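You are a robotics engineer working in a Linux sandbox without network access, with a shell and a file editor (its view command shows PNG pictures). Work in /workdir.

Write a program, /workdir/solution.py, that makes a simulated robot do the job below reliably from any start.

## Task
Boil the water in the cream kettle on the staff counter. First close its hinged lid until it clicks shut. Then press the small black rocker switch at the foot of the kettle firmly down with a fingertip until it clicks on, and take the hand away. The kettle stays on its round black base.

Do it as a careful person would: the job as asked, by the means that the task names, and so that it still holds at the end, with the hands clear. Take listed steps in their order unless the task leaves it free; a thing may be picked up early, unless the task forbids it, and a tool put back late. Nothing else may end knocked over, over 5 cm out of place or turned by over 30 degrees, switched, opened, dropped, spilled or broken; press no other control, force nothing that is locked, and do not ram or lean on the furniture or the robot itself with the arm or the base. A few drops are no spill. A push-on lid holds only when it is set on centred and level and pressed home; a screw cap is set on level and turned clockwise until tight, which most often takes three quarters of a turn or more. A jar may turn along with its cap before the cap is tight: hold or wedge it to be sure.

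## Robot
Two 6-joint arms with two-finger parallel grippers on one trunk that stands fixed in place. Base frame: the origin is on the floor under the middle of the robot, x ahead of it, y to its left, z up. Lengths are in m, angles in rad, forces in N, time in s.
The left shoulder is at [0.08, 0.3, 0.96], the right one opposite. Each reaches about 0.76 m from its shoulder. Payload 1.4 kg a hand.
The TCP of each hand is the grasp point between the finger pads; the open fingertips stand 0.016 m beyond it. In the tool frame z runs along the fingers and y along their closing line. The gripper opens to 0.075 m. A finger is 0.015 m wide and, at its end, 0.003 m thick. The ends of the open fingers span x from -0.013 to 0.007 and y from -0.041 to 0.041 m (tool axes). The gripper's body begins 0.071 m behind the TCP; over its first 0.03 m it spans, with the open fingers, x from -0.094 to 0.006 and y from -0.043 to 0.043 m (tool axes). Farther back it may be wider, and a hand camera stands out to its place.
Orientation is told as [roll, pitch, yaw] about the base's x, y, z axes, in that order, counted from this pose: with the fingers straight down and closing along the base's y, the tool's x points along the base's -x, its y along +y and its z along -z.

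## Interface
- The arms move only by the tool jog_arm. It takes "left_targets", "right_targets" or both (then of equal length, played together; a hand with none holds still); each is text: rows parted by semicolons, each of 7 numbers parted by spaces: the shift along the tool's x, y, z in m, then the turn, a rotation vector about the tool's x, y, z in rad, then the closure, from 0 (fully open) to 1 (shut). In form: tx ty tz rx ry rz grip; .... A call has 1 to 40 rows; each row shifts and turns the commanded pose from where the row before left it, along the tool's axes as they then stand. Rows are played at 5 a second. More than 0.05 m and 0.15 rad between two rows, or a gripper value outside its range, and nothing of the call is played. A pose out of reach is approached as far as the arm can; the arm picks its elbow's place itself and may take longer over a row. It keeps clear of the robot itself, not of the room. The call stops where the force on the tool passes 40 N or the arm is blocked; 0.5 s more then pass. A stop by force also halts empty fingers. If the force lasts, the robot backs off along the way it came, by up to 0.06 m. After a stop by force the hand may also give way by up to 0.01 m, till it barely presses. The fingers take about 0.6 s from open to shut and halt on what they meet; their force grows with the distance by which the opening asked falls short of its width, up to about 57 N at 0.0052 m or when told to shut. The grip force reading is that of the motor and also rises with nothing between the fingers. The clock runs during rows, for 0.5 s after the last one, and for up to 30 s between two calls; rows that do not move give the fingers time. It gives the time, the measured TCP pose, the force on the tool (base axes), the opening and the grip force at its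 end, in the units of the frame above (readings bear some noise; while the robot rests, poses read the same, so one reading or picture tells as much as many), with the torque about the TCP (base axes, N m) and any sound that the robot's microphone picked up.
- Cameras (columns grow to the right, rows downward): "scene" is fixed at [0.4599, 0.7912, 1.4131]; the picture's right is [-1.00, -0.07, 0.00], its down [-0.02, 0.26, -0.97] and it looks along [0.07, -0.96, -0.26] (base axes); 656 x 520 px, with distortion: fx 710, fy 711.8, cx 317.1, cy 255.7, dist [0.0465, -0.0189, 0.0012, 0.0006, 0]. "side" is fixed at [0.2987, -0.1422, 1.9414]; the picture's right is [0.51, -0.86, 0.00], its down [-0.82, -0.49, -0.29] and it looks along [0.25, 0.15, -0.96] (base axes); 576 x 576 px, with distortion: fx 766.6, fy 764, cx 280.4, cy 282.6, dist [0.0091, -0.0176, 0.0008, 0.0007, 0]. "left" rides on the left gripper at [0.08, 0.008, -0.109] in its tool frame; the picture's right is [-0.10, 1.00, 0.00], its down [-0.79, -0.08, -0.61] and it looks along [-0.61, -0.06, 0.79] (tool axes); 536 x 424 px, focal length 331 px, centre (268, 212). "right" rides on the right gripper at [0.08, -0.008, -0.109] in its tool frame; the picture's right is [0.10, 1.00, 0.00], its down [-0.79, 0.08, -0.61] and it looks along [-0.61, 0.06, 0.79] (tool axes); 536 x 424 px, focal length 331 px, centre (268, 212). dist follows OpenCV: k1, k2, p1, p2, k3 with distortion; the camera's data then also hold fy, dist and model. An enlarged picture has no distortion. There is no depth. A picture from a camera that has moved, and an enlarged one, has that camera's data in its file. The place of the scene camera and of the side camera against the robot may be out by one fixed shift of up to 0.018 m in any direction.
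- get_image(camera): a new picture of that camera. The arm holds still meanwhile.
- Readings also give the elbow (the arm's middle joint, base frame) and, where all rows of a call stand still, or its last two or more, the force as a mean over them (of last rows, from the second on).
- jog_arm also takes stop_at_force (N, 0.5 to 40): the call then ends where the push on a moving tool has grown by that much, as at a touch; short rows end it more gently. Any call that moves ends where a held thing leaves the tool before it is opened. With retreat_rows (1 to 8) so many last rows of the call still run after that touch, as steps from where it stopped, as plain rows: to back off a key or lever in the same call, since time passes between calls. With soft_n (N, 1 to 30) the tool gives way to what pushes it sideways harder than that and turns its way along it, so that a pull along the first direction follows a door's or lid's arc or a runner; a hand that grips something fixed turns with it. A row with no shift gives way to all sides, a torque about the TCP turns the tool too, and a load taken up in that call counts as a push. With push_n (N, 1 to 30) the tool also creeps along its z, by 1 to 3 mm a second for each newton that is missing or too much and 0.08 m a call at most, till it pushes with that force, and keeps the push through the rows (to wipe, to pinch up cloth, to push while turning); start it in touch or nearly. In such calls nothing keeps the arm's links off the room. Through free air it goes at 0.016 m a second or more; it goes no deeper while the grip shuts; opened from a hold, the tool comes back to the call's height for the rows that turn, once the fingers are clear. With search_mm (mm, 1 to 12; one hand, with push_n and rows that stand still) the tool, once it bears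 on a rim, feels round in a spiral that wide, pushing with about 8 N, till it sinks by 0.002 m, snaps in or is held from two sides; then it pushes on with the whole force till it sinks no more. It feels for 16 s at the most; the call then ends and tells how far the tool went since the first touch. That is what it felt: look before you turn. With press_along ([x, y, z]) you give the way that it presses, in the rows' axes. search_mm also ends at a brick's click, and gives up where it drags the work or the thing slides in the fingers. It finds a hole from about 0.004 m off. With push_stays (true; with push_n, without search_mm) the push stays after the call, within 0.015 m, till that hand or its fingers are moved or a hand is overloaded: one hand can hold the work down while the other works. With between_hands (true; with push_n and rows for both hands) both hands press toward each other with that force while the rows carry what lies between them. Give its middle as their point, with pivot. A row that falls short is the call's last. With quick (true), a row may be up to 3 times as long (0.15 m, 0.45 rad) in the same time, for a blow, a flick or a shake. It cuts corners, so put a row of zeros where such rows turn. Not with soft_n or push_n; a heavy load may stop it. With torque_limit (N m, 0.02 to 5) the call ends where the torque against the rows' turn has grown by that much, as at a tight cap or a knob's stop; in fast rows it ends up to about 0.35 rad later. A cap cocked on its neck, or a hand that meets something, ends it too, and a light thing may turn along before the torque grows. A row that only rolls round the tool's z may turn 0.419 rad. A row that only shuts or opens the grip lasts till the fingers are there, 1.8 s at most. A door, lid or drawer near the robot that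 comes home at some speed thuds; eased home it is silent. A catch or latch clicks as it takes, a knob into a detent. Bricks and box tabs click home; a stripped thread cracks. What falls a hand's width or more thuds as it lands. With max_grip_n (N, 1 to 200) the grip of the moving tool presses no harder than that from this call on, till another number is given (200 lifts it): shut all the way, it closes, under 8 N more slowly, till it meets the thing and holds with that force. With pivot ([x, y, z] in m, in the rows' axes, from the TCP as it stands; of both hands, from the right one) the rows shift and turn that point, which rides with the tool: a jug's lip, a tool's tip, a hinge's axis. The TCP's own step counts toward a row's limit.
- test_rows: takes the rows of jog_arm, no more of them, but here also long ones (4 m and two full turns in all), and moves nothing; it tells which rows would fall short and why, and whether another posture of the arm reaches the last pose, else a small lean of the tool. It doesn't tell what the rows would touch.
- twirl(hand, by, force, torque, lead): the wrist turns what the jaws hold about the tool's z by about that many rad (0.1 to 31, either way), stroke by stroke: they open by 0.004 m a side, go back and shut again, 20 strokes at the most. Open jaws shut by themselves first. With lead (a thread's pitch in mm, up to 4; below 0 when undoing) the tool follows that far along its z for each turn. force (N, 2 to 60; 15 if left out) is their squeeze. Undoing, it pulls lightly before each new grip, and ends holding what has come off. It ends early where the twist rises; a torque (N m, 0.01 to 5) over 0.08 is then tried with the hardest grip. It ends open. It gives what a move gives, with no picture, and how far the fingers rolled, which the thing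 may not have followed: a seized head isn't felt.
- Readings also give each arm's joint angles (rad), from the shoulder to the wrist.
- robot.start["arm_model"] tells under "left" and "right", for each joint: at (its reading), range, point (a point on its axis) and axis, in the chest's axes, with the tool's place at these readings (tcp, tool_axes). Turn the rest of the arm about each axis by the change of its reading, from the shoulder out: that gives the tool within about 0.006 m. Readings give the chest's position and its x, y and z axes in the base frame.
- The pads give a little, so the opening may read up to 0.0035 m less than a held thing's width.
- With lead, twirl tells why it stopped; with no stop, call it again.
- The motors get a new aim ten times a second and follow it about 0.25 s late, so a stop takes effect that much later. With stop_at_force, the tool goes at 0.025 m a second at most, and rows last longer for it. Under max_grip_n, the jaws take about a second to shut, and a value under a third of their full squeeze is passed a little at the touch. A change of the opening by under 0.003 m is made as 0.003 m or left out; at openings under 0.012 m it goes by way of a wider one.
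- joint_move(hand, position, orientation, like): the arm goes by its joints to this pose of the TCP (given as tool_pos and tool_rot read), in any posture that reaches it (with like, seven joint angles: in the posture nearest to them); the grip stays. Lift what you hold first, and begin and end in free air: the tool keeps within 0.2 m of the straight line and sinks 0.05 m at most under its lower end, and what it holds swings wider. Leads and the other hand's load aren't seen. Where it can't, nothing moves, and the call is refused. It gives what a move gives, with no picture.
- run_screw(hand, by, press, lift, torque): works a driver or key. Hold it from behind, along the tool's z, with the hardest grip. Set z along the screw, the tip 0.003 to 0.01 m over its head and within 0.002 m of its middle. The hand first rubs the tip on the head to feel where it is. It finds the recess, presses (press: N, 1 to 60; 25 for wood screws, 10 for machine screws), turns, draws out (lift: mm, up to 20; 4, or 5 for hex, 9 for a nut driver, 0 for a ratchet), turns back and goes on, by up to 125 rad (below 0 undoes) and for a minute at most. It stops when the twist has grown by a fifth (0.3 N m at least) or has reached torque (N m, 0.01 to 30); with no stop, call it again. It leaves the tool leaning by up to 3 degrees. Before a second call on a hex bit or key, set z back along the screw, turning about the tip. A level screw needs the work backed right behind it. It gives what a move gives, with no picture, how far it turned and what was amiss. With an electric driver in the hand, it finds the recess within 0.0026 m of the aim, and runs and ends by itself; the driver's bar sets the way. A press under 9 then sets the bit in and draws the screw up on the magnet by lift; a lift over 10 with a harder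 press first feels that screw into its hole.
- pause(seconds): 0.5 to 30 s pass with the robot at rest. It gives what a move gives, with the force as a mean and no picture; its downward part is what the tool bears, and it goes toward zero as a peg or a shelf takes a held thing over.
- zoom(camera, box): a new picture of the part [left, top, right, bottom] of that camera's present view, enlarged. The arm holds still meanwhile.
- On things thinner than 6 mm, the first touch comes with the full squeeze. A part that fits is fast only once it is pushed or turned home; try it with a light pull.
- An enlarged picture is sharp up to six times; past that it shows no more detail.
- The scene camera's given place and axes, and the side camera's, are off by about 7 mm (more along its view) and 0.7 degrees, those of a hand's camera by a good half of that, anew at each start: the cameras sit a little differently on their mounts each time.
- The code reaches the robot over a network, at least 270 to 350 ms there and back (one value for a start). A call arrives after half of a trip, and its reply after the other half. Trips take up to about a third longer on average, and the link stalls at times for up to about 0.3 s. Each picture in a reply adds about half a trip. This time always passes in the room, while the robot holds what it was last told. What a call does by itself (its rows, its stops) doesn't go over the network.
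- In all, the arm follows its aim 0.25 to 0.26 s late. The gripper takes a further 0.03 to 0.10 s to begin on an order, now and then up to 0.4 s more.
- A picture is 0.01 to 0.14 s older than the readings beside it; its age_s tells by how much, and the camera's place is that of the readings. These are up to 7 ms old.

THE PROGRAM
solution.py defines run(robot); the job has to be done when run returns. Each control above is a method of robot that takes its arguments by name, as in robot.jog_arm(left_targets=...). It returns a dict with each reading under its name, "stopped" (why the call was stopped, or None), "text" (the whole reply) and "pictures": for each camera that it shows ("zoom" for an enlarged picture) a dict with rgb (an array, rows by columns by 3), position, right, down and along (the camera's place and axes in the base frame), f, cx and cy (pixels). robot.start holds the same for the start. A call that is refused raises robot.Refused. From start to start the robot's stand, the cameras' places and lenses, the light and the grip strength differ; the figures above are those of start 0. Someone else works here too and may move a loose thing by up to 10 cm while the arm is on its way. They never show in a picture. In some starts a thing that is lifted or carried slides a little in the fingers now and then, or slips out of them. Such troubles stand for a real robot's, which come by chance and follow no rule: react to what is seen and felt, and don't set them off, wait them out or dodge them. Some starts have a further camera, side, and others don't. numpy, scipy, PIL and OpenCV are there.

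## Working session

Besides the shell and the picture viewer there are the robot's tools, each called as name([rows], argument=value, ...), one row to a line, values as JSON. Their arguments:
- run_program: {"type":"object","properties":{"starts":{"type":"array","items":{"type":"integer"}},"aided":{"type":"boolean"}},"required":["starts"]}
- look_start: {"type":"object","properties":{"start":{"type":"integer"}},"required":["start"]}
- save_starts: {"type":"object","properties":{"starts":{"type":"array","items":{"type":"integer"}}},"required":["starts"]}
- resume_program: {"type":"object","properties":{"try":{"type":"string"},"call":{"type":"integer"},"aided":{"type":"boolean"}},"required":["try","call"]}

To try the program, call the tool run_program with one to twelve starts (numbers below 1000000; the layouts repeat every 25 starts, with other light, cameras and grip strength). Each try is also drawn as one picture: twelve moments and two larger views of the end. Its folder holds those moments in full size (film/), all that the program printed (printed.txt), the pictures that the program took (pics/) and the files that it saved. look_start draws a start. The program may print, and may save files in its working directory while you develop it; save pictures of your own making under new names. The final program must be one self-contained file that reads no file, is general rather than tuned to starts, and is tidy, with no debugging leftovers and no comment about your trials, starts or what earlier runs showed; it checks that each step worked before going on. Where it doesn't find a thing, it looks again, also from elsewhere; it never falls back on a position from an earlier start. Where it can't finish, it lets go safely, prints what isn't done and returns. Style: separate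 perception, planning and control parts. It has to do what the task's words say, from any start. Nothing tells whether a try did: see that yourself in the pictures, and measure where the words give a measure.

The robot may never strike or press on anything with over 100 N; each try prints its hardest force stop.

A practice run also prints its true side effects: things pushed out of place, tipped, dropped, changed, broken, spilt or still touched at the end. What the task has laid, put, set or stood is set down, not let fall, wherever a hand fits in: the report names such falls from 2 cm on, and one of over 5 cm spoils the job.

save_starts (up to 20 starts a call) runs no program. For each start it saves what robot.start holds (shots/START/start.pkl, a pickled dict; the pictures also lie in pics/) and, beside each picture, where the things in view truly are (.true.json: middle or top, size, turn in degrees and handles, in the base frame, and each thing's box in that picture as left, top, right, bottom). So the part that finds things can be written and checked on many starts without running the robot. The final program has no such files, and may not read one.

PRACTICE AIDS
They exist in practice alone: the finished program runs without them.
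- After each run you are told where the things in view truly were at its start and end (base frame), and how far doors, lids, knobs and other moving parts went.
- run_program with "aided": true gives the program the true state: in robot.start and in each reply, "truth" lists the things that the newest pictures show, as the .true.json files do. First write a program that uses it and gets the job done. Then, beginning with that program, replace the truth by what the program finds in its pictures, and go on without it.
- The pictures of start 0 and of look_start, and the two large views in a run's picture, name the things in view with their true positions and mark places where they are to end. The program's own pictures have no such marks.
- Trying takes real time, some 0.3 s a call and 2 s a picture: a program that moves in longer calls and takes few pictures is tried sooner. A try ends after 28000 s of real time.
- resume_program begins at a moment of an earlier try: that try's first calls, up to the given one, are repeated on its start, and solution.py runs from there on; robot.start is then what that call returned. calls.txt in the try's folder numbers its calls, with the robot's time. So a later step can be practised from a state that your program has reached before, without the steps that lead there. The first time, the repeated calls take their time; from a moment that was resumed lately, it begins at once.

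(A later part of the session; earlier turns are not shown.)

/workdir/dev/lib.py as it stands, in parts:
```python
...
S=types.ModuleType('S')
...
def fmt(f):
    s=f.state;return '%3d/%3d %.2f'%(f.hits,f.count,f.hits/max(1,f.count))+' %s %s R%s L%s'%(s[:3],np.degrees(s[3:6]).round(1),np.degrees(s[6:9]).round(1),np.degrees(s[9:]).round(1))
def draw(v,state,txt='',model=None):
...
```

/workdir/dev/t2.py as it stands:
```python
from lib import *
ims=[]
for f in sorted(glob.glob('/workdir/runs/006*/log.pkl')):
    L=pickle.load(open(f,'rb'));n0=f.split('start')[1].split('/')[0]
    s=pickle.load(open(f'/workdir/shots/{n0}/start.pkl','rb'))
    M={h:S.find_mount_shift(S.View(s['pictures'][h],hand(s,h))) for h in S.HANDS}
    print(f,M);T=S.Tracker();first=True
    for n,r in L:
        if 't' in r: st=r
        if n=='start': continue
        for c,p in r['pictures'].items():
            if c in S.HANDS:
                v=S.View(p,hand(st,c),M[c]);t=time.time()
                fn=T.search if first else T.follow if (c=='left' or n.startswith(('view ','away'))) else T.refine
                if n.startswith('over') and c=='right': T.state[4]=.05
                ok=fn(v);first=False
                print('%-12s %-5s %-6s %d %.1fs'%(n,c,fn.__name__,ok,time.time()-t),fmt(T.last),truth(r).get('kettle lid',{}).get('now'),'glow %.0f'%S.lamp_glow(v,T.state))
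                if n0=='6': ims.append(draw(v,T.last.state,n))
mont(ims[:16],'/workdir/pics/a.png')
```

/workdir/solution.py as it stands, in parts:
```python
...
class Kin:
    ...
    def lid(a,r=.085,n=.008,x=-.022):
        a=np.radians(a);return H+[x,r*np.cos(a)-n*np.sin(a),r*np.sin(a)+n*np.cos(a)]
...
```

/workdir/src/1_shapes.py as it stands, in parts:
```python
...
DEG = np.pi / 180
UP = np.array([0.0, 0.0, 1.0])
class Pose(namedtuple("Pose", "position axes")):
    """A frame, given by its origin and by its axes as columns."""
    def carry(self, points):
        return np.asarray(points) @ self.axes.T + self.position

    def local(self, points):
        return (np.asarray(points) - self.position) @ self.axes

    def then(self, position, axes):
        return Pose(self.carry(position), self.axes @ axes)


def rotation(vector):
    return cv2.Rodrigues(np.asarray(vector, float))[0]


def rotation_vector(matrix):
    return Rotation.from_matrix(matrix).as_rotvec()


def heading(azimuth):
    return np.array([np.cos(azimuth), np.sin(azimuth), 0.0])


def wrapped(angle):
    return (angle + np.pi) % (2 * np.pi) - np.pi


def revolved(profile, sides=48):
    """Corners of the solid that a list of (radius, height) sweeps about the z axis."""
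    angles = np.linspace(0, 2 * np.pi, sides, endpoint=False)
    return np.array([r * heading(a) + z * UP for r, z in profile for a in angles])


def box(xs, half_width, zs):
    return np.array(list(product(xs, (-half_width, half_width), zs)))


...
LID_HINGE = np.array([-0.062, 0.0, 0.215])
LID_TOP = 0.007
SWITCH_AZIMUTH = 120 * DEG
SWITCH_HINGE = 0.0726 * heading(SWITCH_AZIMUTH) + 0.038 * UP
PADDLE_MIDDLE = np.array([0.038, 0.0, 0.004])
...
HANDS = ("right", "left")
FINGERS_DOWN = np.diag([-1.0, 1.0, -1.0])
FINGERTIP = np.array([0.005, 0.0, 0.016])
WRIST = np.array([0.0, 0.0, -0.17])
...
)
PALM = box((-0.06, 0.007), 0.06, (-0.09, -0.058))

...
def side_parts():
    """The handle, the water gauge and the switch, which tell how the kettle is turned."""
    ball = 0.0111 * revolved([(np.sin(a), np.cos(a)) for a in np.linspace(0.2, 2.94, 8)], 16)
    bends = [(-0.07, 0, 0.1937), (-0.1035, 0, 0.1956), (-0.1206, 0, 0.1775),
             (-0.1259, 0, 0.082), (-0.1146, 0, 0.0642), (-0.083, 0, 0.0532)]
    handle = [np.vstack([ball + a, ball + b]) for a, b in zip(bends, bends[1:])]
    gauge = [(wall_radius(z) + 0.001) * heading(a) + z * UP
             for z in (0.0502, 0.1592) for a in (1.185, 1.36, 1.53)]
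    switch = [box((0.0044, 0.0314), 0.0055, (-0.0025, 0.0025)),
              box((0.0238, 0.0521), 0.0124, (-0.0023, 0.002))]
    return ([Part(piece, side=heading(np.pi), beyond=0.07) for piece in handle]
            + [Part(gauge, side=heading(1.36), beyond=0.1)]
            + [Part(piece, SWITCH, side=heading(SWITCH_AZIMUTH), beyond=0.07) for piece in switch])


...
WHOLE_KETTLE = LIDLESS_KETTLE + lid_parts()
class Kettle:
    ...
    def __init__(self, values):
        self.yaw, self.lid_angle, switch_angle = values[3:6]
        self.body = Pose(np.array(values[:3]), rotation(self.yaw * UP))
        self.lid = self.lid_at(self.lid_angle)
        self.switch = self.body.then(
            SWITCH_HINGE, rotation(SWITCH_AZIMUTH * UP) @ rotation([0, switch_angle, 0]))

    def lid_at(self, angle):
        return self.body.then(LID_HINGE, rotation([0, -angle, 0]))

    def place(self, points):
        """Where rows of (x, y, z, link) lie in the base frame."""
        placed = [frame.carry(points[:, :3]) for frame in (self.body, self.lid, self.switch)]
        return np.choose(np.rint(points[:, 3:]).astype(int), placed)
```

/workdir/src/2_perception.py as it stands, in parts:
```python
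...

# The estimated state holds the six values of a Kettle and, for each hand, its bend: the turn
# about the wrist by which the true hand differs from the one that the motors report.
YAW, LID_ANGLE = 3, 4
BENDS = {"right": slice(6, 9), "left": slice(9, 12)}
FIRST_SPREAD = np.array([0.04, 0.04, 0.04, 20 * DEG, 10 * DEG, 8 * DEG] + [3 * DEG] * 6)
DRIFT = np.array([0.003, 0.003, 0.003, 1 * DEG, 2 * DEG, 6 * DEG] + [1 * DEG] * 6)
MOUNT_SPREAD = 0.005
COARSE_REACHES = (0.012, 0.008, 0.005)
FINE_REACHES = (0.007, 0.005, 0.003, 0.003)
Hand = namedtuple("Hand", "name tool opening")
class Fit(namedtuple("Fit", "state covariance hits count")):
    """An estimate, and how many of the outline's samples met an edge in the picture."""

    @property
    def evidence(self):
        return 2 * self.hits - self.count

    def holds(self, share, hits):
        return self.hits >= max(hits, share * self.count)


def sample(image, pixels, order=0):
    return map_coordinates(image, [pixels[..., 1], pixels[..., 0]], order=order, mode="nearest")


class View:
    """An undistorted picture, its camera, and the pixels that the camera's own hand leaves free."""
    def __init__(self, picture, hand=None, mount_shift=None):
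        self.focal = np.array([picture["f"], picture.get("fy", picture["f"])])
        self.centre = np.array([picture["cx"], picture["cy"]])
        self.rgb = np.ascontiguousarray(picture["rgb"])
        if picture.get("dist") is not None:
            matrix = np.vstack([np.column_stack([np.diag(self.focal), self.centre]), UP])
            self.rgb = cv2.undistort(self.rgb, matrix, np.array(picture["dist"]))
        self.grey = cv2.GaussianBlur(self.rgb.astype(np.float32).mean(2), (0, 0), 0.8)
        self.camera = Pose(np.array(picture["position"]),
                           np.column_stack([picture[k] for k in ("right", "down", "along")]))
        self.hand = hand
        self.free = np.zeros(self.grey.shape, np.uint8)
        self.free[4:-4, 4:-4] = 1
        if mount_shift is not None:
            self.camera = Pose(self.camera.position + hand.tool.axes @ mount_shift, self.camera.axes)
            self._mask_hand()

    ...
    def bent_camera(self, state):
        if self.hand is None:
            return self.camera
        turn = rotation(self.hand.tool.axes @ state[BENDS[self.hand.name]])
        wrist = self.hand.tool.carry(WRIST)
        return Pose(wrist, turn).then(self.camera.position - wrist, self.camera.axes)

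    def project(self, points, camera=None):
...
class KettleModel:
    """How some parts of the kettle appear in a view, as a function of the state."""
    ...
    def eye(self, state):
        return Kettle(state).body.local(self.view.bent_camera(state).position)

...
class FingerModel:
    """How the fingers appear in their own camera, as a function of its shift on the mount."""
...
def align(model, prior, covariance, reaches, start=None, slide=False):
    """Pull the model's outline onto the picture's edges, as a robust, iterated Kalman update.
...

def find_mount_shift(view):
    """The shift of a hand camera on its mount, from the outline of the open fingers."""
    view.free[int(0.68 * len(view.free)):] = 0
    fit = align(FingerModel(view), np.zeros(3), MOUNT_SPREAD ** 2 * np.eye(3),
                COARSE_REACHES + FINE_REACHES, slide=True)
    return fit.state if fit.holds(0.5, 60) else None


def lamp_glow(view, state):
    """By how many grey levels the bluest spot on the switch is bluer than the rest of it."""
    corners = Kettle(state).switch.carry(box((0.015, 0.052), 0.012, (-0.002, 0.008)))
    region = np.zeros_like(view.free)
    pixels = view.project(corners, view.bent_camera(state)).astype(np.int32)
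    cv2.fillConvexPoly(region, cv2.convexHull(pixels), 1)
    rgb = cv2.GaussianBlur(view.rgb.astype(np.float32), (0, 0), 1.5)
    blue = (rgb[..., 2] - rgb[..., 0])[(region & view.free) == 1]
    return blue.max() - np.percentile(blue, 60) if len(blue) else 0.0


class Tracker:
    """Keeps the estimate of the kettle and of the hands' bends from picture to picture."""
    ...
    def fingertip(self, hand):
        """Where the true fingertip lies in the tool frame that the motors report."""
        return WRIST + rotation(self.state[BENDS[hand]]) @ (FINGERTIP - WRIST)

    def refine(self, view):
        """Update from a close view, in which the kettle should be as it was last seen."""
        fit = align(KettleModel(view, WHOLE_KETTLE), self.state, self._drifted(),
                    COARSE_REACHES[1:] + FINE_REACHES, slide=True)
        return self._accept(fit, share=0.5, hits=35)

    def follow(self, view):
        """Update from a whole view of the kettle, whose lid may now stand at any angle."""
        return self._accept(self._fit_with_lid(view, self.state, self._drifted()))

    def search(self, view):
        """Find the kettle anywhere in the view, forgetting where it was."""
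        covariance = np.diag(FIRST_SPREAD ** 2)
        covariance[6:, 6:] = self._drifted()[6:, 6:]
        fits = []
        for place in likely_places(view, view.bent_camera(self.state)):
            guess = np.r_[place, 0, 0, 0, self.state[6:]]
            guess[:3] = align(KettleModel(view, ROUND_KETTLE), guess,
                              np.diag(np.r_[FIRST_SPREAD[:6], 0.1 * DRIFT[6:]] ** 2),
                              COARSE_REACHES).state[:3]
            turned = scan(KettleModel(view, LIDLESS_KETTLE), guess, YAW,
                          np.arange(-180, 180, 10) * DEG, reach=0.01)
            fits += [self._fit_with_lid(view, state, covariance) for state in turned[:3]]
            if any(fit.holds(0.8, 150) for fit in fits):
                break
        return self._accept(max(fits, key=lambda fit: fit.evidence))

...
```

View /workdir/pics/a.png

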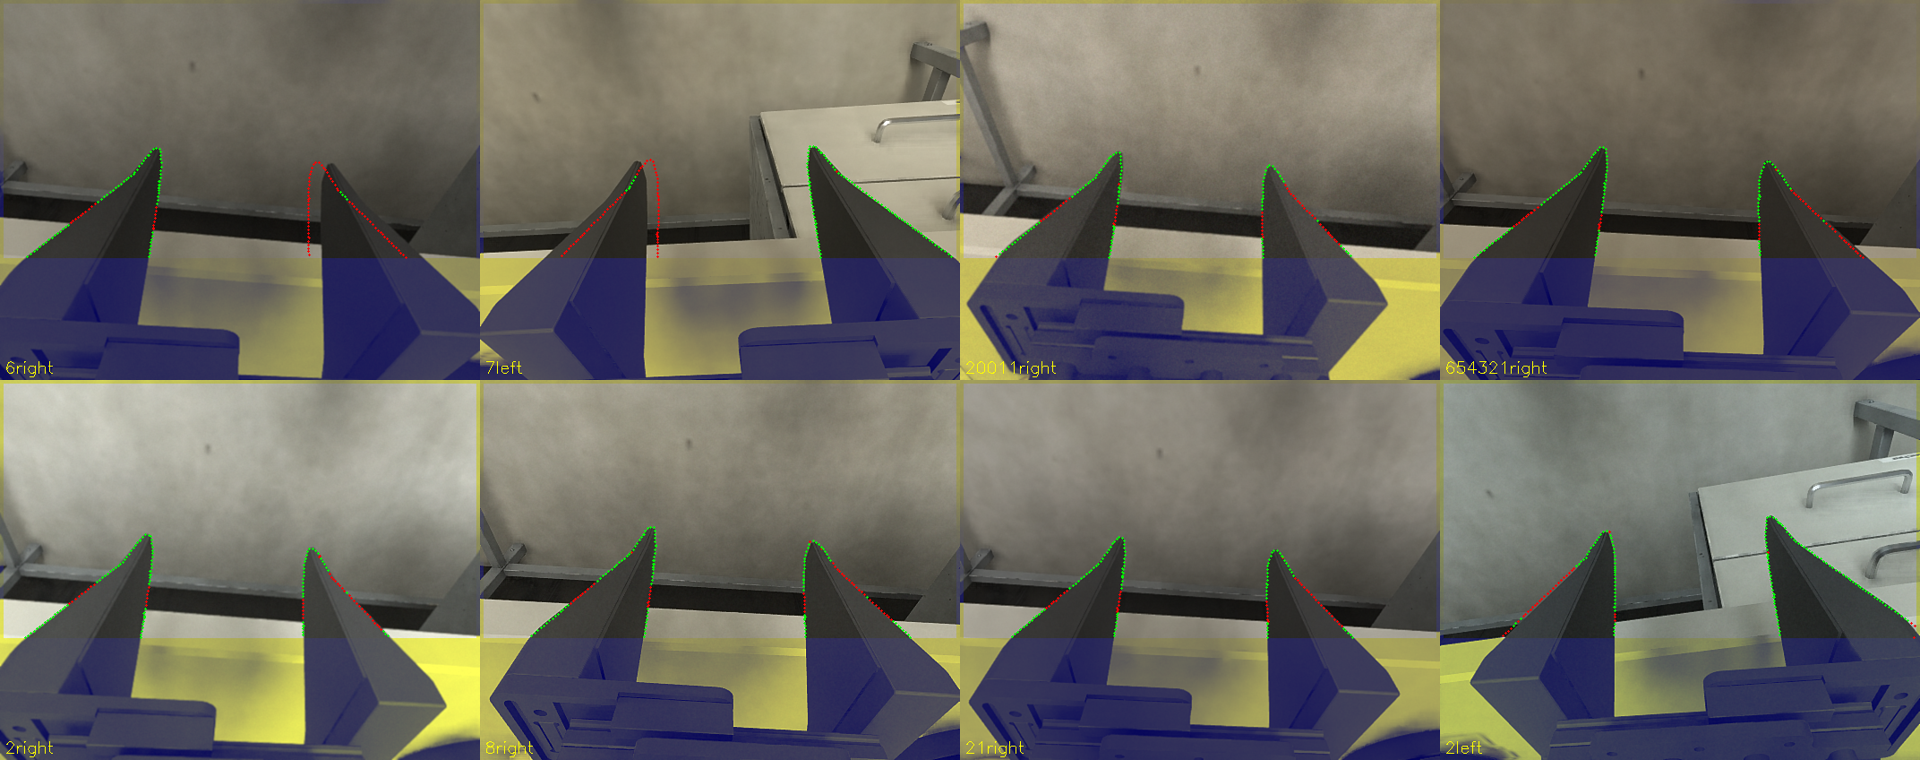

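```bash
cd /workdir && python3 - <<'E'
import re
p='src/1_shapes.py';s=open(p).read()
s=s.replace("PALM = box((-0.06, 0.007), 0.06, (-0.09, -0.058))","PALM = box((-0.04, 0.007), 0.06, (-0.09, -0.066))")
s=s.replace('''    """The handle, the water gauge and the switch, which tell how the kettle is turned."""''','''    """The handle, hinge, water gauge and switch, which tell how the kettle is turned."""''')
s=s.replace('''    gauge = [(wall''','''    hinge = revolved([(0.004, -0.013), (0.004, 0.013)], 12)[:, [0, 2, 1]] + LID_HINGE
    gauge = [(wall''')
s=s.replace('''for piece in handle]''','''for piece in handle + [hinge]]''')
open(p,'w').write(s)
p='src/2_perception.py';s=open(p).read()
s=s.replace('''# The estimated state holds the six values of a Kettle and, for each hand, its bend: the turn
# about the wrist by which the true hand differs from the one that the motors report.
YAW, LID_ANGLE = 3, 4
BENDS = {"right": slice(6, 9), "left": slice(9, 12)}
FIRST_SPREAD = np.array([0.04, 0.04, 0.04, 20 * DEG, 10 * DEG, 8 * DEG] + [3 * DEG] * 6)
DRIFT = np.array([0.003, 0.003, 0.003, 1 * DEG, 2 * DEG, 6 * DEG] + [1 * DEG] * 6)
''','''# The estimated state holds the six values of a Kettle and, for each hand, its bend: the shift
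# and the turn about the wrist by which the true hand differs from what the motors report.
YAW, LID_ANGLE = 3, 4
BENDS = {"right": slice(6, 12), "left": slice(12, 18)}
FIRST_SPREAD = np.r_[[0.04] * 3, 20 * DEG, 10 * DEG, 8 * DEG, ([0.004] * 3 + [3 * DEG] * 3) * 2]
DRIFT = np.r_[0.002, 0.002, 0.0005, 0.7 * DEG, 3 * DEG, 6 * DEG, ([0.002] * 3 + [0.8 * DEG] * 3) * 2]
''')
s=s.replace('''        turn = rotation(self.hand.tool.axes @ state[BENDS[self.hand.name]])
        wrist = self.hand.tool.carry(WRIST)
        return Pose(wrist, turn).then(self.camera.position - wrist, self.camera.axes)
''','''        tool = self.hand.tool
        return tool.then(*bend(state, self.hand.name)).then(*tool.to(self.camera))
''')
s=s.replace('''def sample(image''','''def bend(state, hand):
    """The true tool's pose in the tool frame that the motors report."""
    shift, turn = state[BENDS[hand]].reshape(2, 3)
    return Pose(shift + WRIST - rotation(turn) @ WRIST, rotation(turn))


def sample(image''')
s=s.replace('''        return WRIST + rotation(self.state[BENDS[hand]]) @ (FINGERTIP - WRIST)''','''        return bend(self.state, hand).carry(FINGERTIP)''')
s=s.replace('''    fit = align(FingerModel(view), np.zeros(3), MOUNT_SPREAD ** 2 * np.eye(3),
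                COARSE_REACHES + FINE_REACHES, slide=True)
    return fit.state if fit.holds(0.5, 60) else None
''','''    along = view.hand.tool.to(view.camera).axes[:, 2]
    return best_fit(align(FingerModel(view), np.zeros(3), MOUNT_SPREAD ** 2 * np.eye(3),
                          COARSE_REACHES + FINE_REACHES, depth * along, slide=True)
                    for depth in np.linspace(-0.015, 0.015, 5))
''').replace("def find_mount_shift(view):\n    \"\"\"The shift of a hand camera on its mount, from","def fit_mount(view):\n    \"\"\"Fit the shift of a hand camera on its mount to")
s=s.replace('''    @property
    def evidence(self):
        return 2 * self.hits - self.count

''','').replace('''def bend(state''','''def best_fit(fits):
    return max(fits, key=lambda fit: 2 * fit.hits - fit.count)


def bend(state''').replace("max(fits, key=lambda fit: fit.evidence)","best_fit(fits)")
open(p,'w').write(s)
p='src/1_shapes.py';s=open(p).read()
s=s.replace('''        return Pose(self.carry(position), self.axes @ axes)
''','''        return Pose(self.carry(position), self.axes @ axes)

    def to(self, other):
        return Pose(self.local(other.position), self.axes.T @ other.axes)

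    def shifted(self, shift):
        return Pose(self.position + shift, self.axes)
''')
open(p,'w').write(s)
p='src/2_perception.py';s=open(p).read()
s=s.replace("Pose(self.camera.position + hand.tool.axes @ mount_shift, self.camera.axes)","self.camera.shifted(hand.tool.axes @ mount_shift)")
open(p,'w').write(s)
p='dev/lib.py';s=open(p).read()
s=s.replace("' %s %s R%s L%s'%(s[:3],np.degrees(s[3:6]).round(1),np.degrees(s[6:9]).round(1),np.degrees(s[9:]).round(1))","' %s %s R%s%s L%s%s'%(s[:3],np.degrees(s[3:6]).round(1),(s[6:9]*1e3).round(),np.degrees(s[9:12]).round(1),(s[12:15]*1e3).round(),np.degrees(s[15:]).round(1))")
open(p,'w').write(s)
p='dev/t2.py';s=open(p).read()
s=s.replace("S.find_mount_shift(S.View(s['pictures'][h],hand(s,h)))","S.fit_mount(S.View(s['pictures'][h],hand(s,h))).state")
open(p,'w').write(s)
E
cat > src/3_planning.py <<'E'
# ----------------------------------------------------------------------------------------------
# Planning
# ----------------------------------------------------------------------------------------------

JOINT_STIFFNESS = np.array([80.0, 80.0, 80.0, 80.0, 10.0, 10.0, 10.0])  # N m / rad
JOINT_MARGIN = 0.08
ELBOW, ELBOW_STRETCHED = 3, 0.24

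Approach = namedtuple("Approach", "hand azimuth dip")
# The fingertip comes in by the entry, is aligned at the hover point and then does the stroke.
Route = namedtuple("Route", "entry hover stroke")
# The azimuths at which the fingers may point count from the spout; the dips are listed best first.
Action = namedtuple("Action", "route azimuths dips")


class Kinematics:
    """The chain of joints of one arm."""

    def __init__(self, model, chest):
        self.rest = np.array(model["at"])
        self.limits = np.array(model["range"]).T
        self.points = chest.carry(model["point"])
        self.axes = np.array(model["axis"]) @ chest.axes.T
        self.tool = chest.then(model["tcp"], rotation(rotation_vector(np.transpose(model["tool_axes"]))))

    def azimuth_to(self, point):
        x, y, _ = point - self.points[0]
        return np.arctan2(y, x)

    def forward(self, angles):
        """The tool's pose, and the Jacobian of the fingertip's shift and turn."""
        frame, points, axes = Pose(np.zeros(3), np.eye(3)), [], []
        for point, axis, angle in zip(self.points, self.axes, angles - self.rest):
            points.append(frame.carry(point))
            axes.append(frame.axes @ axis)
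            turn = rotation(angle * axis)
            frame = frame.then(point - turn @ point, turn)
        tool = frame.then(*self.tool)
        return tool, np.hstack([np.cross(axes, tool.carry(FINGERTIP) - points), axes]).T

    def reaches(self, goal, elbow_margin=0.3):
        """Whether the arm gets to this pose with some travel to spare in every joint."""
        low, high = self.limits[0] + JOINT_MARGIN, self.limits[1] - JOINT_MARGIN
        low[ELBOW] = ELBOW_STRETCHED + elbow_margin
        angles = self.rest
        for _ in range(15):
            tool, jacobian = self.forward(angles)
            error = np.r_[goal.carry(FINGERTIP) - tool.carry(FINGERTIP),
                          rotation_vector(goal.axes @ tool.axes.T)]
            if np.linalg.norm(error) < 5e-4:
                return True
            step = jacobian.T @ np.linalg.solve(jacobian @ jacobian.T + 1e-5 * np.eye(6), error)
            angles = np.clip(angles + step / max(1.0, 2 * np.abs(step).max()), low, high)
        return False

    def pressing_pose(self, angles, touching, force):
        """The command that winds up the soft joints so that the resting tip exerts this force."""
        tool, jacobian = self.forward(angles)
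        wound, _ = self.forward(angles + jacobian[:3].T @ force / JOINT_STIFFNESS)
        return wound.then(*tool.to(touching))


def pointing(point, azimuth, dip, fingertip=FINGERTIP):
    """The tool's pose with the fingertip at a point and the fingers at this azimuth and dip."""
    axes = rotation(azimuth * UP) @ rotation([0, dip - np.pi / 2, 0]) @ FINGERS_DOWN
    return Pose(point - axes @ fingertip, axes)


def lookout(kinematics, inward):
    """A raised pose near the shoulder for searching the counter, turned inward by this angle."""
    shoulder = kinematics.points[0]
    azimuth = -np.sign(shoulder[1]) * inward
    return pointing(shoulder + 0.38 * heading(azimuth) + 0.15 * UP, azimuth, 48 * DEG)


def watching_post(kinematics, kettle, aside=0.0):
    """A pose well clear of the kettle from which all of it shows between the open fingers."""
    foot = kettle.body.position
    azimuth = kinematics.azimuth_to(foot) + aside
    poses = (pointing(foot - distance * heading(azimuth) + 0.21 * UP, azimuth, dip * DEG)
             for dip in (52, 46, 40) for distance in (0.28, 0.25, 0.33, 0.4))
    return next(filter(kinematics.reaches, poses), None)


def near_side(kettle, azimuth):
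    """The sign of y, in the kettle's frames, on the side from which the fingers come."""
    return -np.sign(np.sin(azimuth - kettle.yaw))


def swing_route(kettle, azimuth):
    """Come in behind the open lid and follow its arc down, beside the knob."""
    spot = np.array([0.075, 0.03 * near_side(kettle, azimuth), LID_TOP])
    hover = kettle.lid.carry(spot + 0.04 * UP)
    angles = np.linspace(kettle.lid_angle, min(kettle.lid_angle / 4, 20 * DEG), 6)
    return Route(hover - 0.1 * heading(azimuth), hover,
                 [kettle.lid_at(angle).carry(spot) for angle in angles])


def latch_route(kettle, azimuth):
    """Come down on the resting lid beside the knob, far from the hinge."""
    spot = kettle.lid.carry([0.085, 0.022 * near_side(kettle, azimuth), LID_TOP])
    return Route(spot + 0.04 * UP - 0.08 * heading(azimuth), spot + 0.025 * UP, [spot - 0.006 * UP])


def switch_route(kettle, azimuth):
    """Come down on the middle of the switch's paddle."""
    spot = kettle.switch_at(0.0).carry(PADDLE_MIDDLE)
    return Route(spot + 0.08 * UP - 0.06 * heading(azimuth), spot + 0.015 * UP, [spot - 0.005 * UP])


def latch_forces(kettle):
    return [-push * kettle.body.axes[:, 2] for push in np.arange(2.0, 18.1, 2.0)]


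def switch_forces(kettle):
    """Growing downward forces that lean toward the kettle, to keep the tip on the paddle."""
    outward = kettle.switch_at(0.0).axes[:, 0]
    return [-push * UP - min(0.65 * push, 4.0) * outward for push in np.arange(1.5, 21.1, 1.5)]


SWING_LID = Action(swing_route, [a for a in range(-110, 111, 5) if abs(a) >= 35], range(15, -21, -5))
LATCH_LID = Action(latch_route, [a for a in range(-140, 141, 5) if abs(a) >= 40], range(20, -6, -5))
PRESS_SWITCH = Action(switch_route, range(-100, -29, 5), (48, 52, 44, 40, 56, 36))


def choose_approach(action, tracker, chains):
    """The hand, azimuth and dip that reach the whole route, with the wrist as straight as can be."""
    kettle = tracker.kettle
    for elbow_margin, dip, hand in product((0.35, 0.1), action.dips, HANDS):
        chain = chains[hand]
        straight = chain.azimuth_to(kettle.body.position)
        azimuths = wrapped(kettle.yaw + np.array(action.azimuths) * DEG)
        azimuth = azimuths[np.argmin(np.abs(azimuths - straight))]
        route = action.route(kettle, azimuth)
        if all(chain.reaches(pointing(point, azimuth, dip * DEG, tracker.fingertip(hand)), elbow_margin)
               for point in [*route.stroke, route.hover, route.entry]):
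            return Approach(hand, azimuth, dip * DEG)
    return None


E
python3 - <<'E'
p='/workdir/src/1_shapes.py';s=open(p).read()
s=s.replace('''        self.yaw, self.lid_angle, switch_angle = values[3:6]''','''        self.yaw, self.lid_angle, self.switch_angle = values[3:6]''')
s=s.replace('''        self.switch = self.body.then(
            SWITCH_HINGE, rotation(SWITCH_AZIMUTH * UP) @ rotation([0, switch_angle, 0]))
''','''        self.switch = self.switch_at(self.switch_angle)
''')
s=s.replace('''    def place(self''','''    def switch_at(self, angle):
        return self.body.then(SWITCH_HINGE, rotation(SWITCH_AZIMUTH * UP) @ rotation([0, angle, 0]))

    def place(self''')
open(p,'w').write(s)
E
cat > src/4_control.py <<'E'
# ----------------------------------------------------------------------------------------------
# Control
# ----------------------------------------------------------------------------------------------

OPEN, SHUT = 0.0, 1.0
BRISK, GENTLE = 0.025, 0.007  # m a row
TURN_PER_ROW = 0.1
ROWS_PER_CALL = 40
FLEX = 0.0013  # m / N by which the reported fingertip sinks although the true one is borne up
FREE_SINK = 0.018


class Setback(Exception):
    """A step can't go on as planned."""


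class Arms:
    """Moves the arms and keeps their commanded poses and latest readings."""

    def __init__(self, robot):
        self.robot, self.reading = robot, robot.start
        chest = Pose(np.array(robot.start["chest position"]), np.transpose(robot.start["chest axes"]))
        self.chains = {hand: Kinematics(robot.start["arm_model"][hand], chest) for hand in HANDS}
        self.commands = {hand: self.hand(hand).tool for hand in HANDS}
        self.unsure = set()
        self.clicks = 0

    def hand(self, name):
        axes = Rotation.from_euler("xyz", self.reading[f"{name}_tool_rot"]).as_matrix() @ FINGERS_DOWN
        tool = Pose(np.array(self.reading[f"{name}_tool_pos"]), axes)
        return Hand(name, tool, self.reading[f"{name}_grip_width"])

    def miss(self, hand, goal):
        """The way that the fingertip still has to go to be as in this pose."""
        return goal.carry(FINGERTIP) - self.hand(hand).tool.carry(FINGERTIP)

    def move(self, hand, goals, pace=BRISK, grip=SHUT):
        """Command the tool along straight lines through these poses."""
        rows, pose = [], self.commands[hand]
        for goal in goals:
            shift, turn = goal.position - pose.position, rotation_vector(pose.to(goal).axes)
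            count = 1 + int(max(np.linalg.norm(shift) / pace, np.linalg.norm(turn) / TURN_PER_ROW))
            for done in np.arange(count) / count:
                row = np.r_[shift @ pose.axes @ rotation(done * turn) / count, turn / count, grip]
                rows.append(" ".join(f"{value:.5f}" for value in row))
            pose = goal
        for first in range(0, len(rows), ROWS_PER_CALL):
            targets = "; ".join(rows[first:first + ROWS_PER_CALL])
            self.reading = self.robot.jog_arm(**{f"{hand}_targets": targets})
            self.clicks += "click" in str(self.reading.get("heard"))
            if self.reading["stopped"] or any("out of reach" in key for key in self.reading):
                self.commands[hand] = self.hand(hand).tool
                self.unsure.add(hand)
                raise Setback(f"the {hand} arm stopped: {self.reading['stopped'] or 'out of reach'}")
        self.commands[hand] = pose

    def settle(self, hand, goal, tolerance=0.0015):
        """Command beyond the goal until the readings, which friction holds back, have got there."""
        for _ in range(5):
            miss = self.miss(hand, goal)
            if np.linalg.norm(miss) < tolerance:
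                return
            command = self.commands[hand].shifted(0.8 * miss)
            if np.linalg.norm(command.position - goal.position) > 0.05:
                raise Setback(f"the {hand} hand doesn't follow")
            self.move(hand, [command], GENTLE)

    def park(self, hand, goal):
        """Go to a pose in free air and open; after a stop, fix the commanded pose anew there."""
        self.move(hand, [goal], grip=OPEN)
        if hand in self.unsure:
            self.reading = self.robot.joint_move(
                hand=hand, position=goal.position.tolist(),
                orientation=Rotation.from_matrix(goal.axes @ FINGERS_DOWN).as_euler("xyz").tolist(),
                like=self.reading[f"{hand}_joint angles"])
            self.unsure.discard(hand)

    def press(self, hand, forces):
        """Step through the forces until it clicks or the tip loses its support, then ease off."""
        angles = np.array(self.reading[f"{hand}_joint angles"])
        resting, clicks = self.hand(hand).tool, self.clicks
        poses = [self.commands[hand]]
        for force in forces:
            poses.append(self.chains[hand].pressing_pose(angles, poses[0], force))
            self.move(hand, poses[-1:], GENTLE)
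            sunk = self.miss(hand, resting) @ UP
            if self.clicks > clicks or sunk > FREE_SINK + FLEX * np.linalg.norm(force):
                break
        self.move(hand, poses[-2::-1])

    def withdraw(self, hand, azimuth):
        """Lift the fingertip off whatever it touches, then draw it back."""
        lift = 0.035 * UP - 0.015 * heading(azimuth)
        lifted = self.hand(hand).tool.shifted(lift)
        self.move(hand, [self.commands[hand].shifted(lift)], GENTLE)
        self.settle(hand, lifted, tolerance=0.02)
        self.move(hand, [self.commands[hand].shifted(0.01 * UP - 0.1 * heading(azimuth))])


E
cat > src/5_job.py <<'E'
# ----------------------------------------------------------------------------------------------
# The job
# ----------------------------------------------------------------------------------------------

LID_RESTING = 9 * DEG
LID_LATCHED = 1.4 * DEG
LAMP_LIT = 20.0
ATTEMPTS = 5


class Job:
    """Looks at the kettle, does the step that is due, and looks again until all is done."""

    def __init__(self, robot):
        self.robot, self.arms, self.tracker = robot, Arms(robot), Tracker()
        self.mounts = {hand: fit_mount(View(robot.start["pictures"][hand], self.arms.hand(hand)))
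                       for hand in HANDS}
        self.lid_angle, self.lamp_lit = None, False

    def run(self):
        self.find_kettle()
        attempts = {self.swing_lid: ATTEMPTS, self.latch_lid: ATTEMPTS, self.press_switch: ATTEMPTS}
        while True:
            self.inspect()
            if self.lid_angle > LID_RESTING:
                step = self.swing_lid
            elif self.lid_angle > LID_LATCHED:
                step = self.latch_lid
            elif not self.lamp_lit:
                step = self.press_switch
            else:
                return
            if not attempts[step]:
                raise Setback("repeated attempts had no effect")
            attempts[step] -= 1
            try:
                step()
            except Setback as setback:
                print(f"Looking again, as {setback}.")

    def view(self, camera, zoom_box=None):
        if zoom_box is None:
            picture = self.robot.get_image(camera=camera)["pictures"][camera]
        else:
            picture = self.robot.zoom(camera=camera, box=zoom_box)["pictures"]["zoom"]
        if camera not in HANDS:
            return View(picture)
        return View(picture, self.arms.hand(camera), self.mounts[camera].state)

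    def find_kettle(self):
        """Search with the hand cameras from one lookout after another, and with the fixed ones."""
        fixed = [camera for camera in self.robot.start["pictures"] if camera not in HANDS]
        for inward in (25, 5, 40, -15):
            for hand in HANDS:
                self.arms.park(hand, lookout(self.arms.chains[hand], inward * DEG))
            if any(self.tracker.search(self.view(camera)) for camera in [*HANDS, *fixed]):
                return
        raise Setback("the kettle isn't to be seen")

    def watch(self, hand, aside):
        """The lid's angle and the lamp's glow as seen from this hand's post, or None."""
        post = watching_post(self.arms.chains[hand], self.tracker.kettle, aside)
        if post is None:
            return None
        self.arms.park(hand, post)
        view = self.view(hand)
        if not (self.tracker.follow(view) or self.tracker.search(view)):
            return None
        view = self.view(hand, kettle_box(view, self.tracker.state))
        if not self.tracker.follow(view):
            return None
        return self.tracker.kettle.lid_angle, lamp_glow(view, self.tracker.state)

    def inspect(self):
        for aside in (0, 12, -12):
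            sights = [sight for sight in (self.watch(hand, aside * DEG) for hand in HANDS) if sight]
            if sights:
                angles, glows = zip(*sights)
                self.lid_angle, self.lamp_lit = np.mean(angles), max(glows) > LAMP_LIT
                return
            self.find_kettle()
        raise Setback("the lid and the switch aren't to be seen clearly")

    def pose(self, approach, point):
        return pointing(point, approach.azimuth, approach.dip, self.tracker.fingertip(approach.hand))

    def look_closely(self, action, approach):
        if not self.tracker.refine(self.view(approach.hand)):
            raise Setback("the kettle doesn't show where it was")
        return action.route(self.tracker.kettle, approach.azimuth)

    def perform(self, action, forces=None):
        approach = choose_approach(action, self.tracker, self.arms.chains)
        if approach is None:
            raise Setback("neither hand reaches")
        hand = approach.hand
        route = action.route(self.tracker.kettle, approach.azimuth)
        try:
            self.arms.move(hand, [self.pose(approach, route.entry)])
            route = self.look_closely(action, approach)
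            self.arms.move(hand, [self.pose(approach, route.hover)], 2 * GENTLE)
            route = self.look_closely(action, approach)
            self.arms.settle(hand, self.pose(approach, route.hover))
            hover = self.arms.commands[hand]
            self.arms.move(hand, [hover.shifted(point - route.hover) for point in route.stroke], GENTLE)
            if forces:
                self.arms.press(hand, forces(self.tracker.kettle))
        finally:
            self.arms.withdraw(hand, approach.azimuth)
            self.arms.park(hand, watching_post(self.arms.chains[hand], self.tracker.kettle))

    def swing_lid(self):
        self.perform(SWING_LID)

    def latch_lid(self):
        self.perform(LATCH_LID, latch_forces)

    def press_switch(self):
        self.perform(PRESS_SWITCH, switch_forces)


def run(robot):
    job = Job(robot)
    try:
        job.run()
        print("Done: the lid is latched and the kettle is switched on.")
    except (Setback, robot.Refused) as reason:
        print(f"Not done: {reason}.")
E
python3 - <<'E'
p='/workdir/src/2_perception.py';s=open(p).read()
s=s.replace('''def lamp_glow(''','''def kettle_box(view, state):
    """Left, top, right and bottom of the part of the picture that holds the kettle."""
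    points = np.vstack([part.points for part in WHOLE_KETTLE])
    pixels = KettleModel(view, WHOLE_KETTLE).pixels(state, points)
    corners = np.clip([pixels.min(0) - 20, pixels.max(0) + 20], 0, view.grey.shape[::-1])
    return corners.astype(int).ravel().tolist()


def lamp_glow(''')
open(p,'w').write(s)
E
cat > dev/hooks.py <<'E'


# ---- development hooks ----
import pickle as _pk, traceback as _tb
np.set_printoptions(precision=3,suppress=True,linewidth=200)
_LOG=[];_TXT=[];_J=[None];_T={};_SUM=[]
def _p(*a): _TXT.append(' '.join(str(x) for x in a))
def _truth(r):
    t=r.get('truth') or []
    if isinstance(t,dict): t=t['things']
    return {x['name']:x for x in t}
class _Rob:
    def __init__(s,r): s.r=r;s.start=dict(r.start);s.Refused=r.Refused;_LOG.append(('start',{},r.start))
    def __getattr__(s,n):
        def f(**k):
            r=getattr(s.r,n)(**k);_LOG.append((n,k,r));_T.update(_truth(r));return r
        return f
def _wrap(o,n,after=None,before=None):
    g=getattr(o,n) if o is not None else globals()[n]
    def f(*a,**k):
        if before: before(*a,**k)
        try: r=g(*a,**k)
        except Setback as e:
            _p('   !!',n,e);raise
        if after: after(r,*a,**k)
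        return r
    if o is None: globals()[n]=f
    else: setattr(o,n,f)
def _tip(h):
    j=_J[0];return j.tracker.kettle.body.local(j.arms.hand(h).tool.carry(j.tracker.fingertip(h)))
def _tipf(h):
    t=_tip(h)
    if t[2]<.13: return 'sw'+str((1e3*(t@rotation(SWITCH_AZIMUTH*UP))).round(1))
    return str((1e3*t).round(1))
def _acc(r,s,fit,*a,**k): s.last=fit
def _fit(name):
    def f(r,s,v,*a,**k):
        x=s.last.state;b=x[BENDS[v.hand.name]] if v.hand else np.zeros(6)
        _LOG.append(('fit',{'name':name,'ok':bool(r),'state':x,'mounts':{h:m.state for h,m in _J[0].mounts.items()}},{}))
        _p('  ',name,v.hand and v.hand.name,'f%d'%v.focal[0],bool(r),'%d/%d'%(s.last.hits,s.last.count),x[:3],np.degrees(x[3:6]).round(1),(b[:3]*1e3).round(),np.degrees(b[3:]).round(1),'glow %.0f'%lamp_glow(v,x),'tip',v.hand and _tipf(v.hand.name),'true',_T.get('kettle lid',{}).get('now'),_T.get('kettle switch',{}).get('now'))
        if not r: _SUM.append('FAIL-'+name)
    return f
_wrap(Tracker,'_accept',_acc)
for _n in('refine','follow','search'): _wrap(Tracker,_n,_fit(_n))
_wrap(Arms,'move',lambda r,s,h,*a,**k:_p('     move',h,s.reading['t'],_tipf(h),s.reading[h+'_force'],s.reading.get('heard') or ''))
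def _ch(r,a,*_):
    _p(a.route.__name__,r and (r.hand,round(r.azimuth/DEG),round(r.dip/DEG)));_SUM.append('| %s %s'%(a.route.__name__[:-6],r and r.hand[0]+str(round(r.dip/DEG))))
_wrap(None,'choose_approach',_ch)
_F=[0,0]
def _pp(r,s,a,t,f): _F[0]=-f[2];_p('    F',f.round(1))
_wrap(Kinematics,'pressing_pose',_pp)
def _pb(s,h,*a): _F[1]=s.clicks;_SUM.append(_tipf(h))
_wrap(Arms,'press',lambda r,s,h,*a:_SUM.append('%.1fN c%d %s'%(_F[0],s.clicks-_F[1],_tipf(h))),_pb)
_wrap(Job,'__init__',None,lambda s,r:_J.__setitem__(0,s))
_run=run
def run(robot):
    try: _run(_Rob(robot))
    except Exception: print(_tb.format_exc())
    print(' '.join(_SUM),'t',_J[0].arms.reading['t'])
    open('trace.txt','w').write('\n'.join(_TXT)+'\n');_pk.dump(_LOG,open('log.pkl','wb'))
E
cat > build.sh <<'E'
#!/bin/bash
cd /workdir; cat src/[0-9]*.py > solution.py
for f in "$@"; do cat dev/$f.py >> solution.py; done
python3 -c "import ast;ast.parse(open('solution.py').read())" && python3 -B -c "import solution" && wc -l solution.py
E
chmod +x build.sh; ./build.sh hooks; cd dev; python3 t2.py | grep -E "runs|watch|view pic|away" | cut -c1-190; df -h /workdir | tail -1
```

```text
932 solution.py
/workdir/runs/006_start1/log.pkl {'right': array([0.006, 0.002, 0.002]), 'left': array([-0.001, -0.002,  0.006])}
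watch pic    left  search 1 0.8s 231/239 0.97 [0.684 0.038 0.863] [87.4 79.6 -0.7] R[0. 0. 0.][0. 0. 0.] L[-0.  0.  0.][-0.1  1.7  0.2] 81.8 glow 8
view pic     right follow 1 0.1s 217/230 0.94 [0.69  0.05  0.862] [89.8 81.2 -0.5] R[ 0.  1. -1.][ 0.1 -0.5  0.5] L[-1. -0.  1.][-1.1  1.7 -1.8] 81.8 glow 4
away pic     right follow 1 0.1s 173/180 0.96 [0.694 0.054 0.863] [91.9 81.8 -0.9] R[ 1.  5. -3.][ 0.4 -0.7  0.8] L[-3. -4.  1.][-1.6  1.9 -1.8] 81.8 glow 0
away pic     left  follow 1 0.1s 219/244 0.90 [0.694 0.054 0.863] [91.9 80.5 -1.2] R[ 1.  5. -3.][ 0.4 -0.7  0.8] L[-3. -4.  1.][-1.6  2.  -1.8] 81.8 glow 7
/workdir/runs/006_start2/log.pkl {'right': array([0.001, 0.005, 0.006]), 'left': array([-0.007, -0.002, -0.   ])}
watch pic    left  search 1 0.8s 242/256 0.95 [0.692 0.008 0.865] [91.1 62.8  0.2] R[0. 0. 0.][0. 0. 0.] L[-0. -0.  0.][-2.3  0.7  1.5] 81.8 glow 2
view pic     right follow 1 0.1s 270/288 0.94 [0.691 0.006 0.863] [90.7 82.7  1.1] R[-1.  1. -1.][-0.5 -1.5 -1.1] L[ 0. -0.  1.][-2.1  0.9  1.9] 81.8 glow 4
away pic     right follow 1 0.1s 210/218 0.96 [0.692 0.003 0.865] [90.1  1.5  1.4] R[-2.  3. -4.][ 0.1 -1.4 -0.6] L[-2. -1.  0.][-2.1  0.7  2.4] -0.0 glow 4
away pic     left  follow 1 0.1s 274/292 0.94 [0.692 0.003 0.865] [90.1  0.2  0.8] R[-2.  3. -4.][ 0.1 -1.4 -0.6] L[-2. -0.  0.][-2.1  0.7  2.4] -0.0 glow 1
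/workdir/runs/006_start3/log.pkl {'right': array([-0.001,  0.   ,  0.   ]), 'left': array([-0.004,  0.001,  0.001])}
watch pic    left  search 1 0.8s 278/281 0.99 [ 0.701 -0.052  0.858] [89.2 81.4  0.6] R[0. 0. 0.][0. 0. 0.] L[0. 0. 1.][ 1.3 -4.3 -1.1] 81.8 glow 5
view pic     right follow 1 0.1s 227/234 0.97 [ 0.698 -0.059  0.86 ] [88.5 82.7  0.6] R[-0.  1.  1.][ 1.4 -0.9 -0.5] L[-0. -1.  0.][ 1.8 -4.5 -0.3] 81.8 glow 9
away pic     right follow 1 0.1s 223/230 0.97 [ 0.697 -0.057  0.864] [89.1 94.7  0.4] R[-2. -0. -0.][ 1.4 -0.9 -1.3] L[ 4. -4. -3.][ 1.5 -4.9 -0.9] -0.0 glow 9
away pic     left  follow 1 0.1s 280/298 0.94 [ 0.697 -0.057  0.864] [89.1  0.1  0.6] R[-2. -0. -0.][ 1.4 -0.9 -1.3] L[ 4. -4. -3.][ 1.5 -4.9 -0.9] -0.0 glow 5
/workdir/runs/006_start4/log.pkl {'right': array([-0.   ,  0.002,  0.   ]), 'left': array([ 0.004, -0.001, -0.008])}
watch pic    left  search 1 0.8s 224/227 0.99 [0.691 0.042 0.859] [88.1 79.3 -1.1] R[0. 0. 0.][0. 0. 0.] L[0. 0. 0.][ 0.5 -1.  -0.2] 81.8 glow 7
view pic     right follow 1 0.1s 231/243 0.95 [0.696 0.047 0.86 ] [89.7 81.1 -0.7] R[-0.  2. -0.][ 0.1 -2.9  0.4] L[-1. -1.  1.][-0.1 -1.2 -1.3] 81.8 glow 8
away pic     right follow 1 0.1s 163/193 0.84 [0.705 0.056 0.86 ] [94.5  1.6  5.4] R[2. 3. 1.][-0.  -3.3 -0. ] L[ 2. -3.  0.][-0.6 -1.3 -1.7] 81.8 glow 16
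away pic     left  follow 1 0.1s 206/252 0.82 [0.706 0.056 0.86 ] [94.3 81.3  7.4] R[2. 3. 1.][-0.  -3.3 -0. ] L[ 2. -4.  0.][-0.6 -1.3 -1.9] 81.8 glow 21
/workdir/runs/006_start5/log.pkl {'right': array([-0.003, -0.001, -0.004]), 'left': array([ 0.001, -0.003, -0.006])}
watch pic    left  search 1 0.8s 250/260 0.96 [0.696 0.004 0.862] [91.7 80.9  0. ] R[0. 0. 0.][0. 0. 0.] L[-0.  0.  0.][ 0.7 -0.5 -0.6] 81.8 glow 3
view pic     right follow 1 0.1s 209/224 0.93 [0.691 0.    0.863] [90.8 90.8  0.9] R[-1. -2.  2.][1.6 1.3 3.7] L[ 1.  0. -2.][ 1.2 -0.5  0.2] 81.8 glow 4
away pic     right follow 1 0.1s 135/163 0.83 [ 0.695 -0.004  0.863] [94.3  2.7  1.8] R[ 1. -4. -5.][1.6 2.2 5.2] L[ 2.  2. -3.][ 1.1 -0.5  3.8] 2.9 glow 0
away pic     left  follow 1 0.1s 221/268 0.82 [ 0.695 -0.006  0.863] [95.   3.8  2.4] R[ 1. -4. -5.][1.7 2.2 5.1] L[ 3.  4. -3.][ 1.5 -0.6  3.6] 2.9 glow 2
/workdir/runs/006_start6/log.pkl {'right': array([-0.005, -0.001,  0.011]), 'left': array([0.002, 0.003, 0.001])}
watch pic    left  search 1 0.7s 266/279 0.95 [ 0.7   -0.042  0.861] [91.3 80.3  0.2] R[0. 0. 0.][0. 0. 0.] L[ 0. -0.  0.][-0.5 -2.7  0.4] 81.8 glow 2
view pic     right follow 1 0.1s 246/263 0.94 [ 0.697 -0.048  0.862] [90.4 82.7  0.5] R[-0.  0.  1.][ 0.5 -1.7 -0.8] L[ 0. -0. -0.][-0.  -2.8  1.2] 81.8 glow 4
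away pic     right follow 1 0.1s 233/243 0.96 [ 0.696 -0.053  0.864] [89.5  1.5 11.3] R[-3.  2. -0.][ 1.2 -1.3 -0.2] L[ 0. -0. -1.][ 0.3 -3.1  2.1] -0.0 glow 16
away pic     left  follow 1 0.1s 275/296 0.93 [ 0.696 -0.053  0.864] [89.5  0.2 14. ] R[-3.  2. -0.][ 1.2 -1.3 -0.2] L[ 0. -0. -1.][ 0.3 -3.1  2. ] -0.0 glow 19
/dev/vda        252G  2.0G   80G   3% /
```

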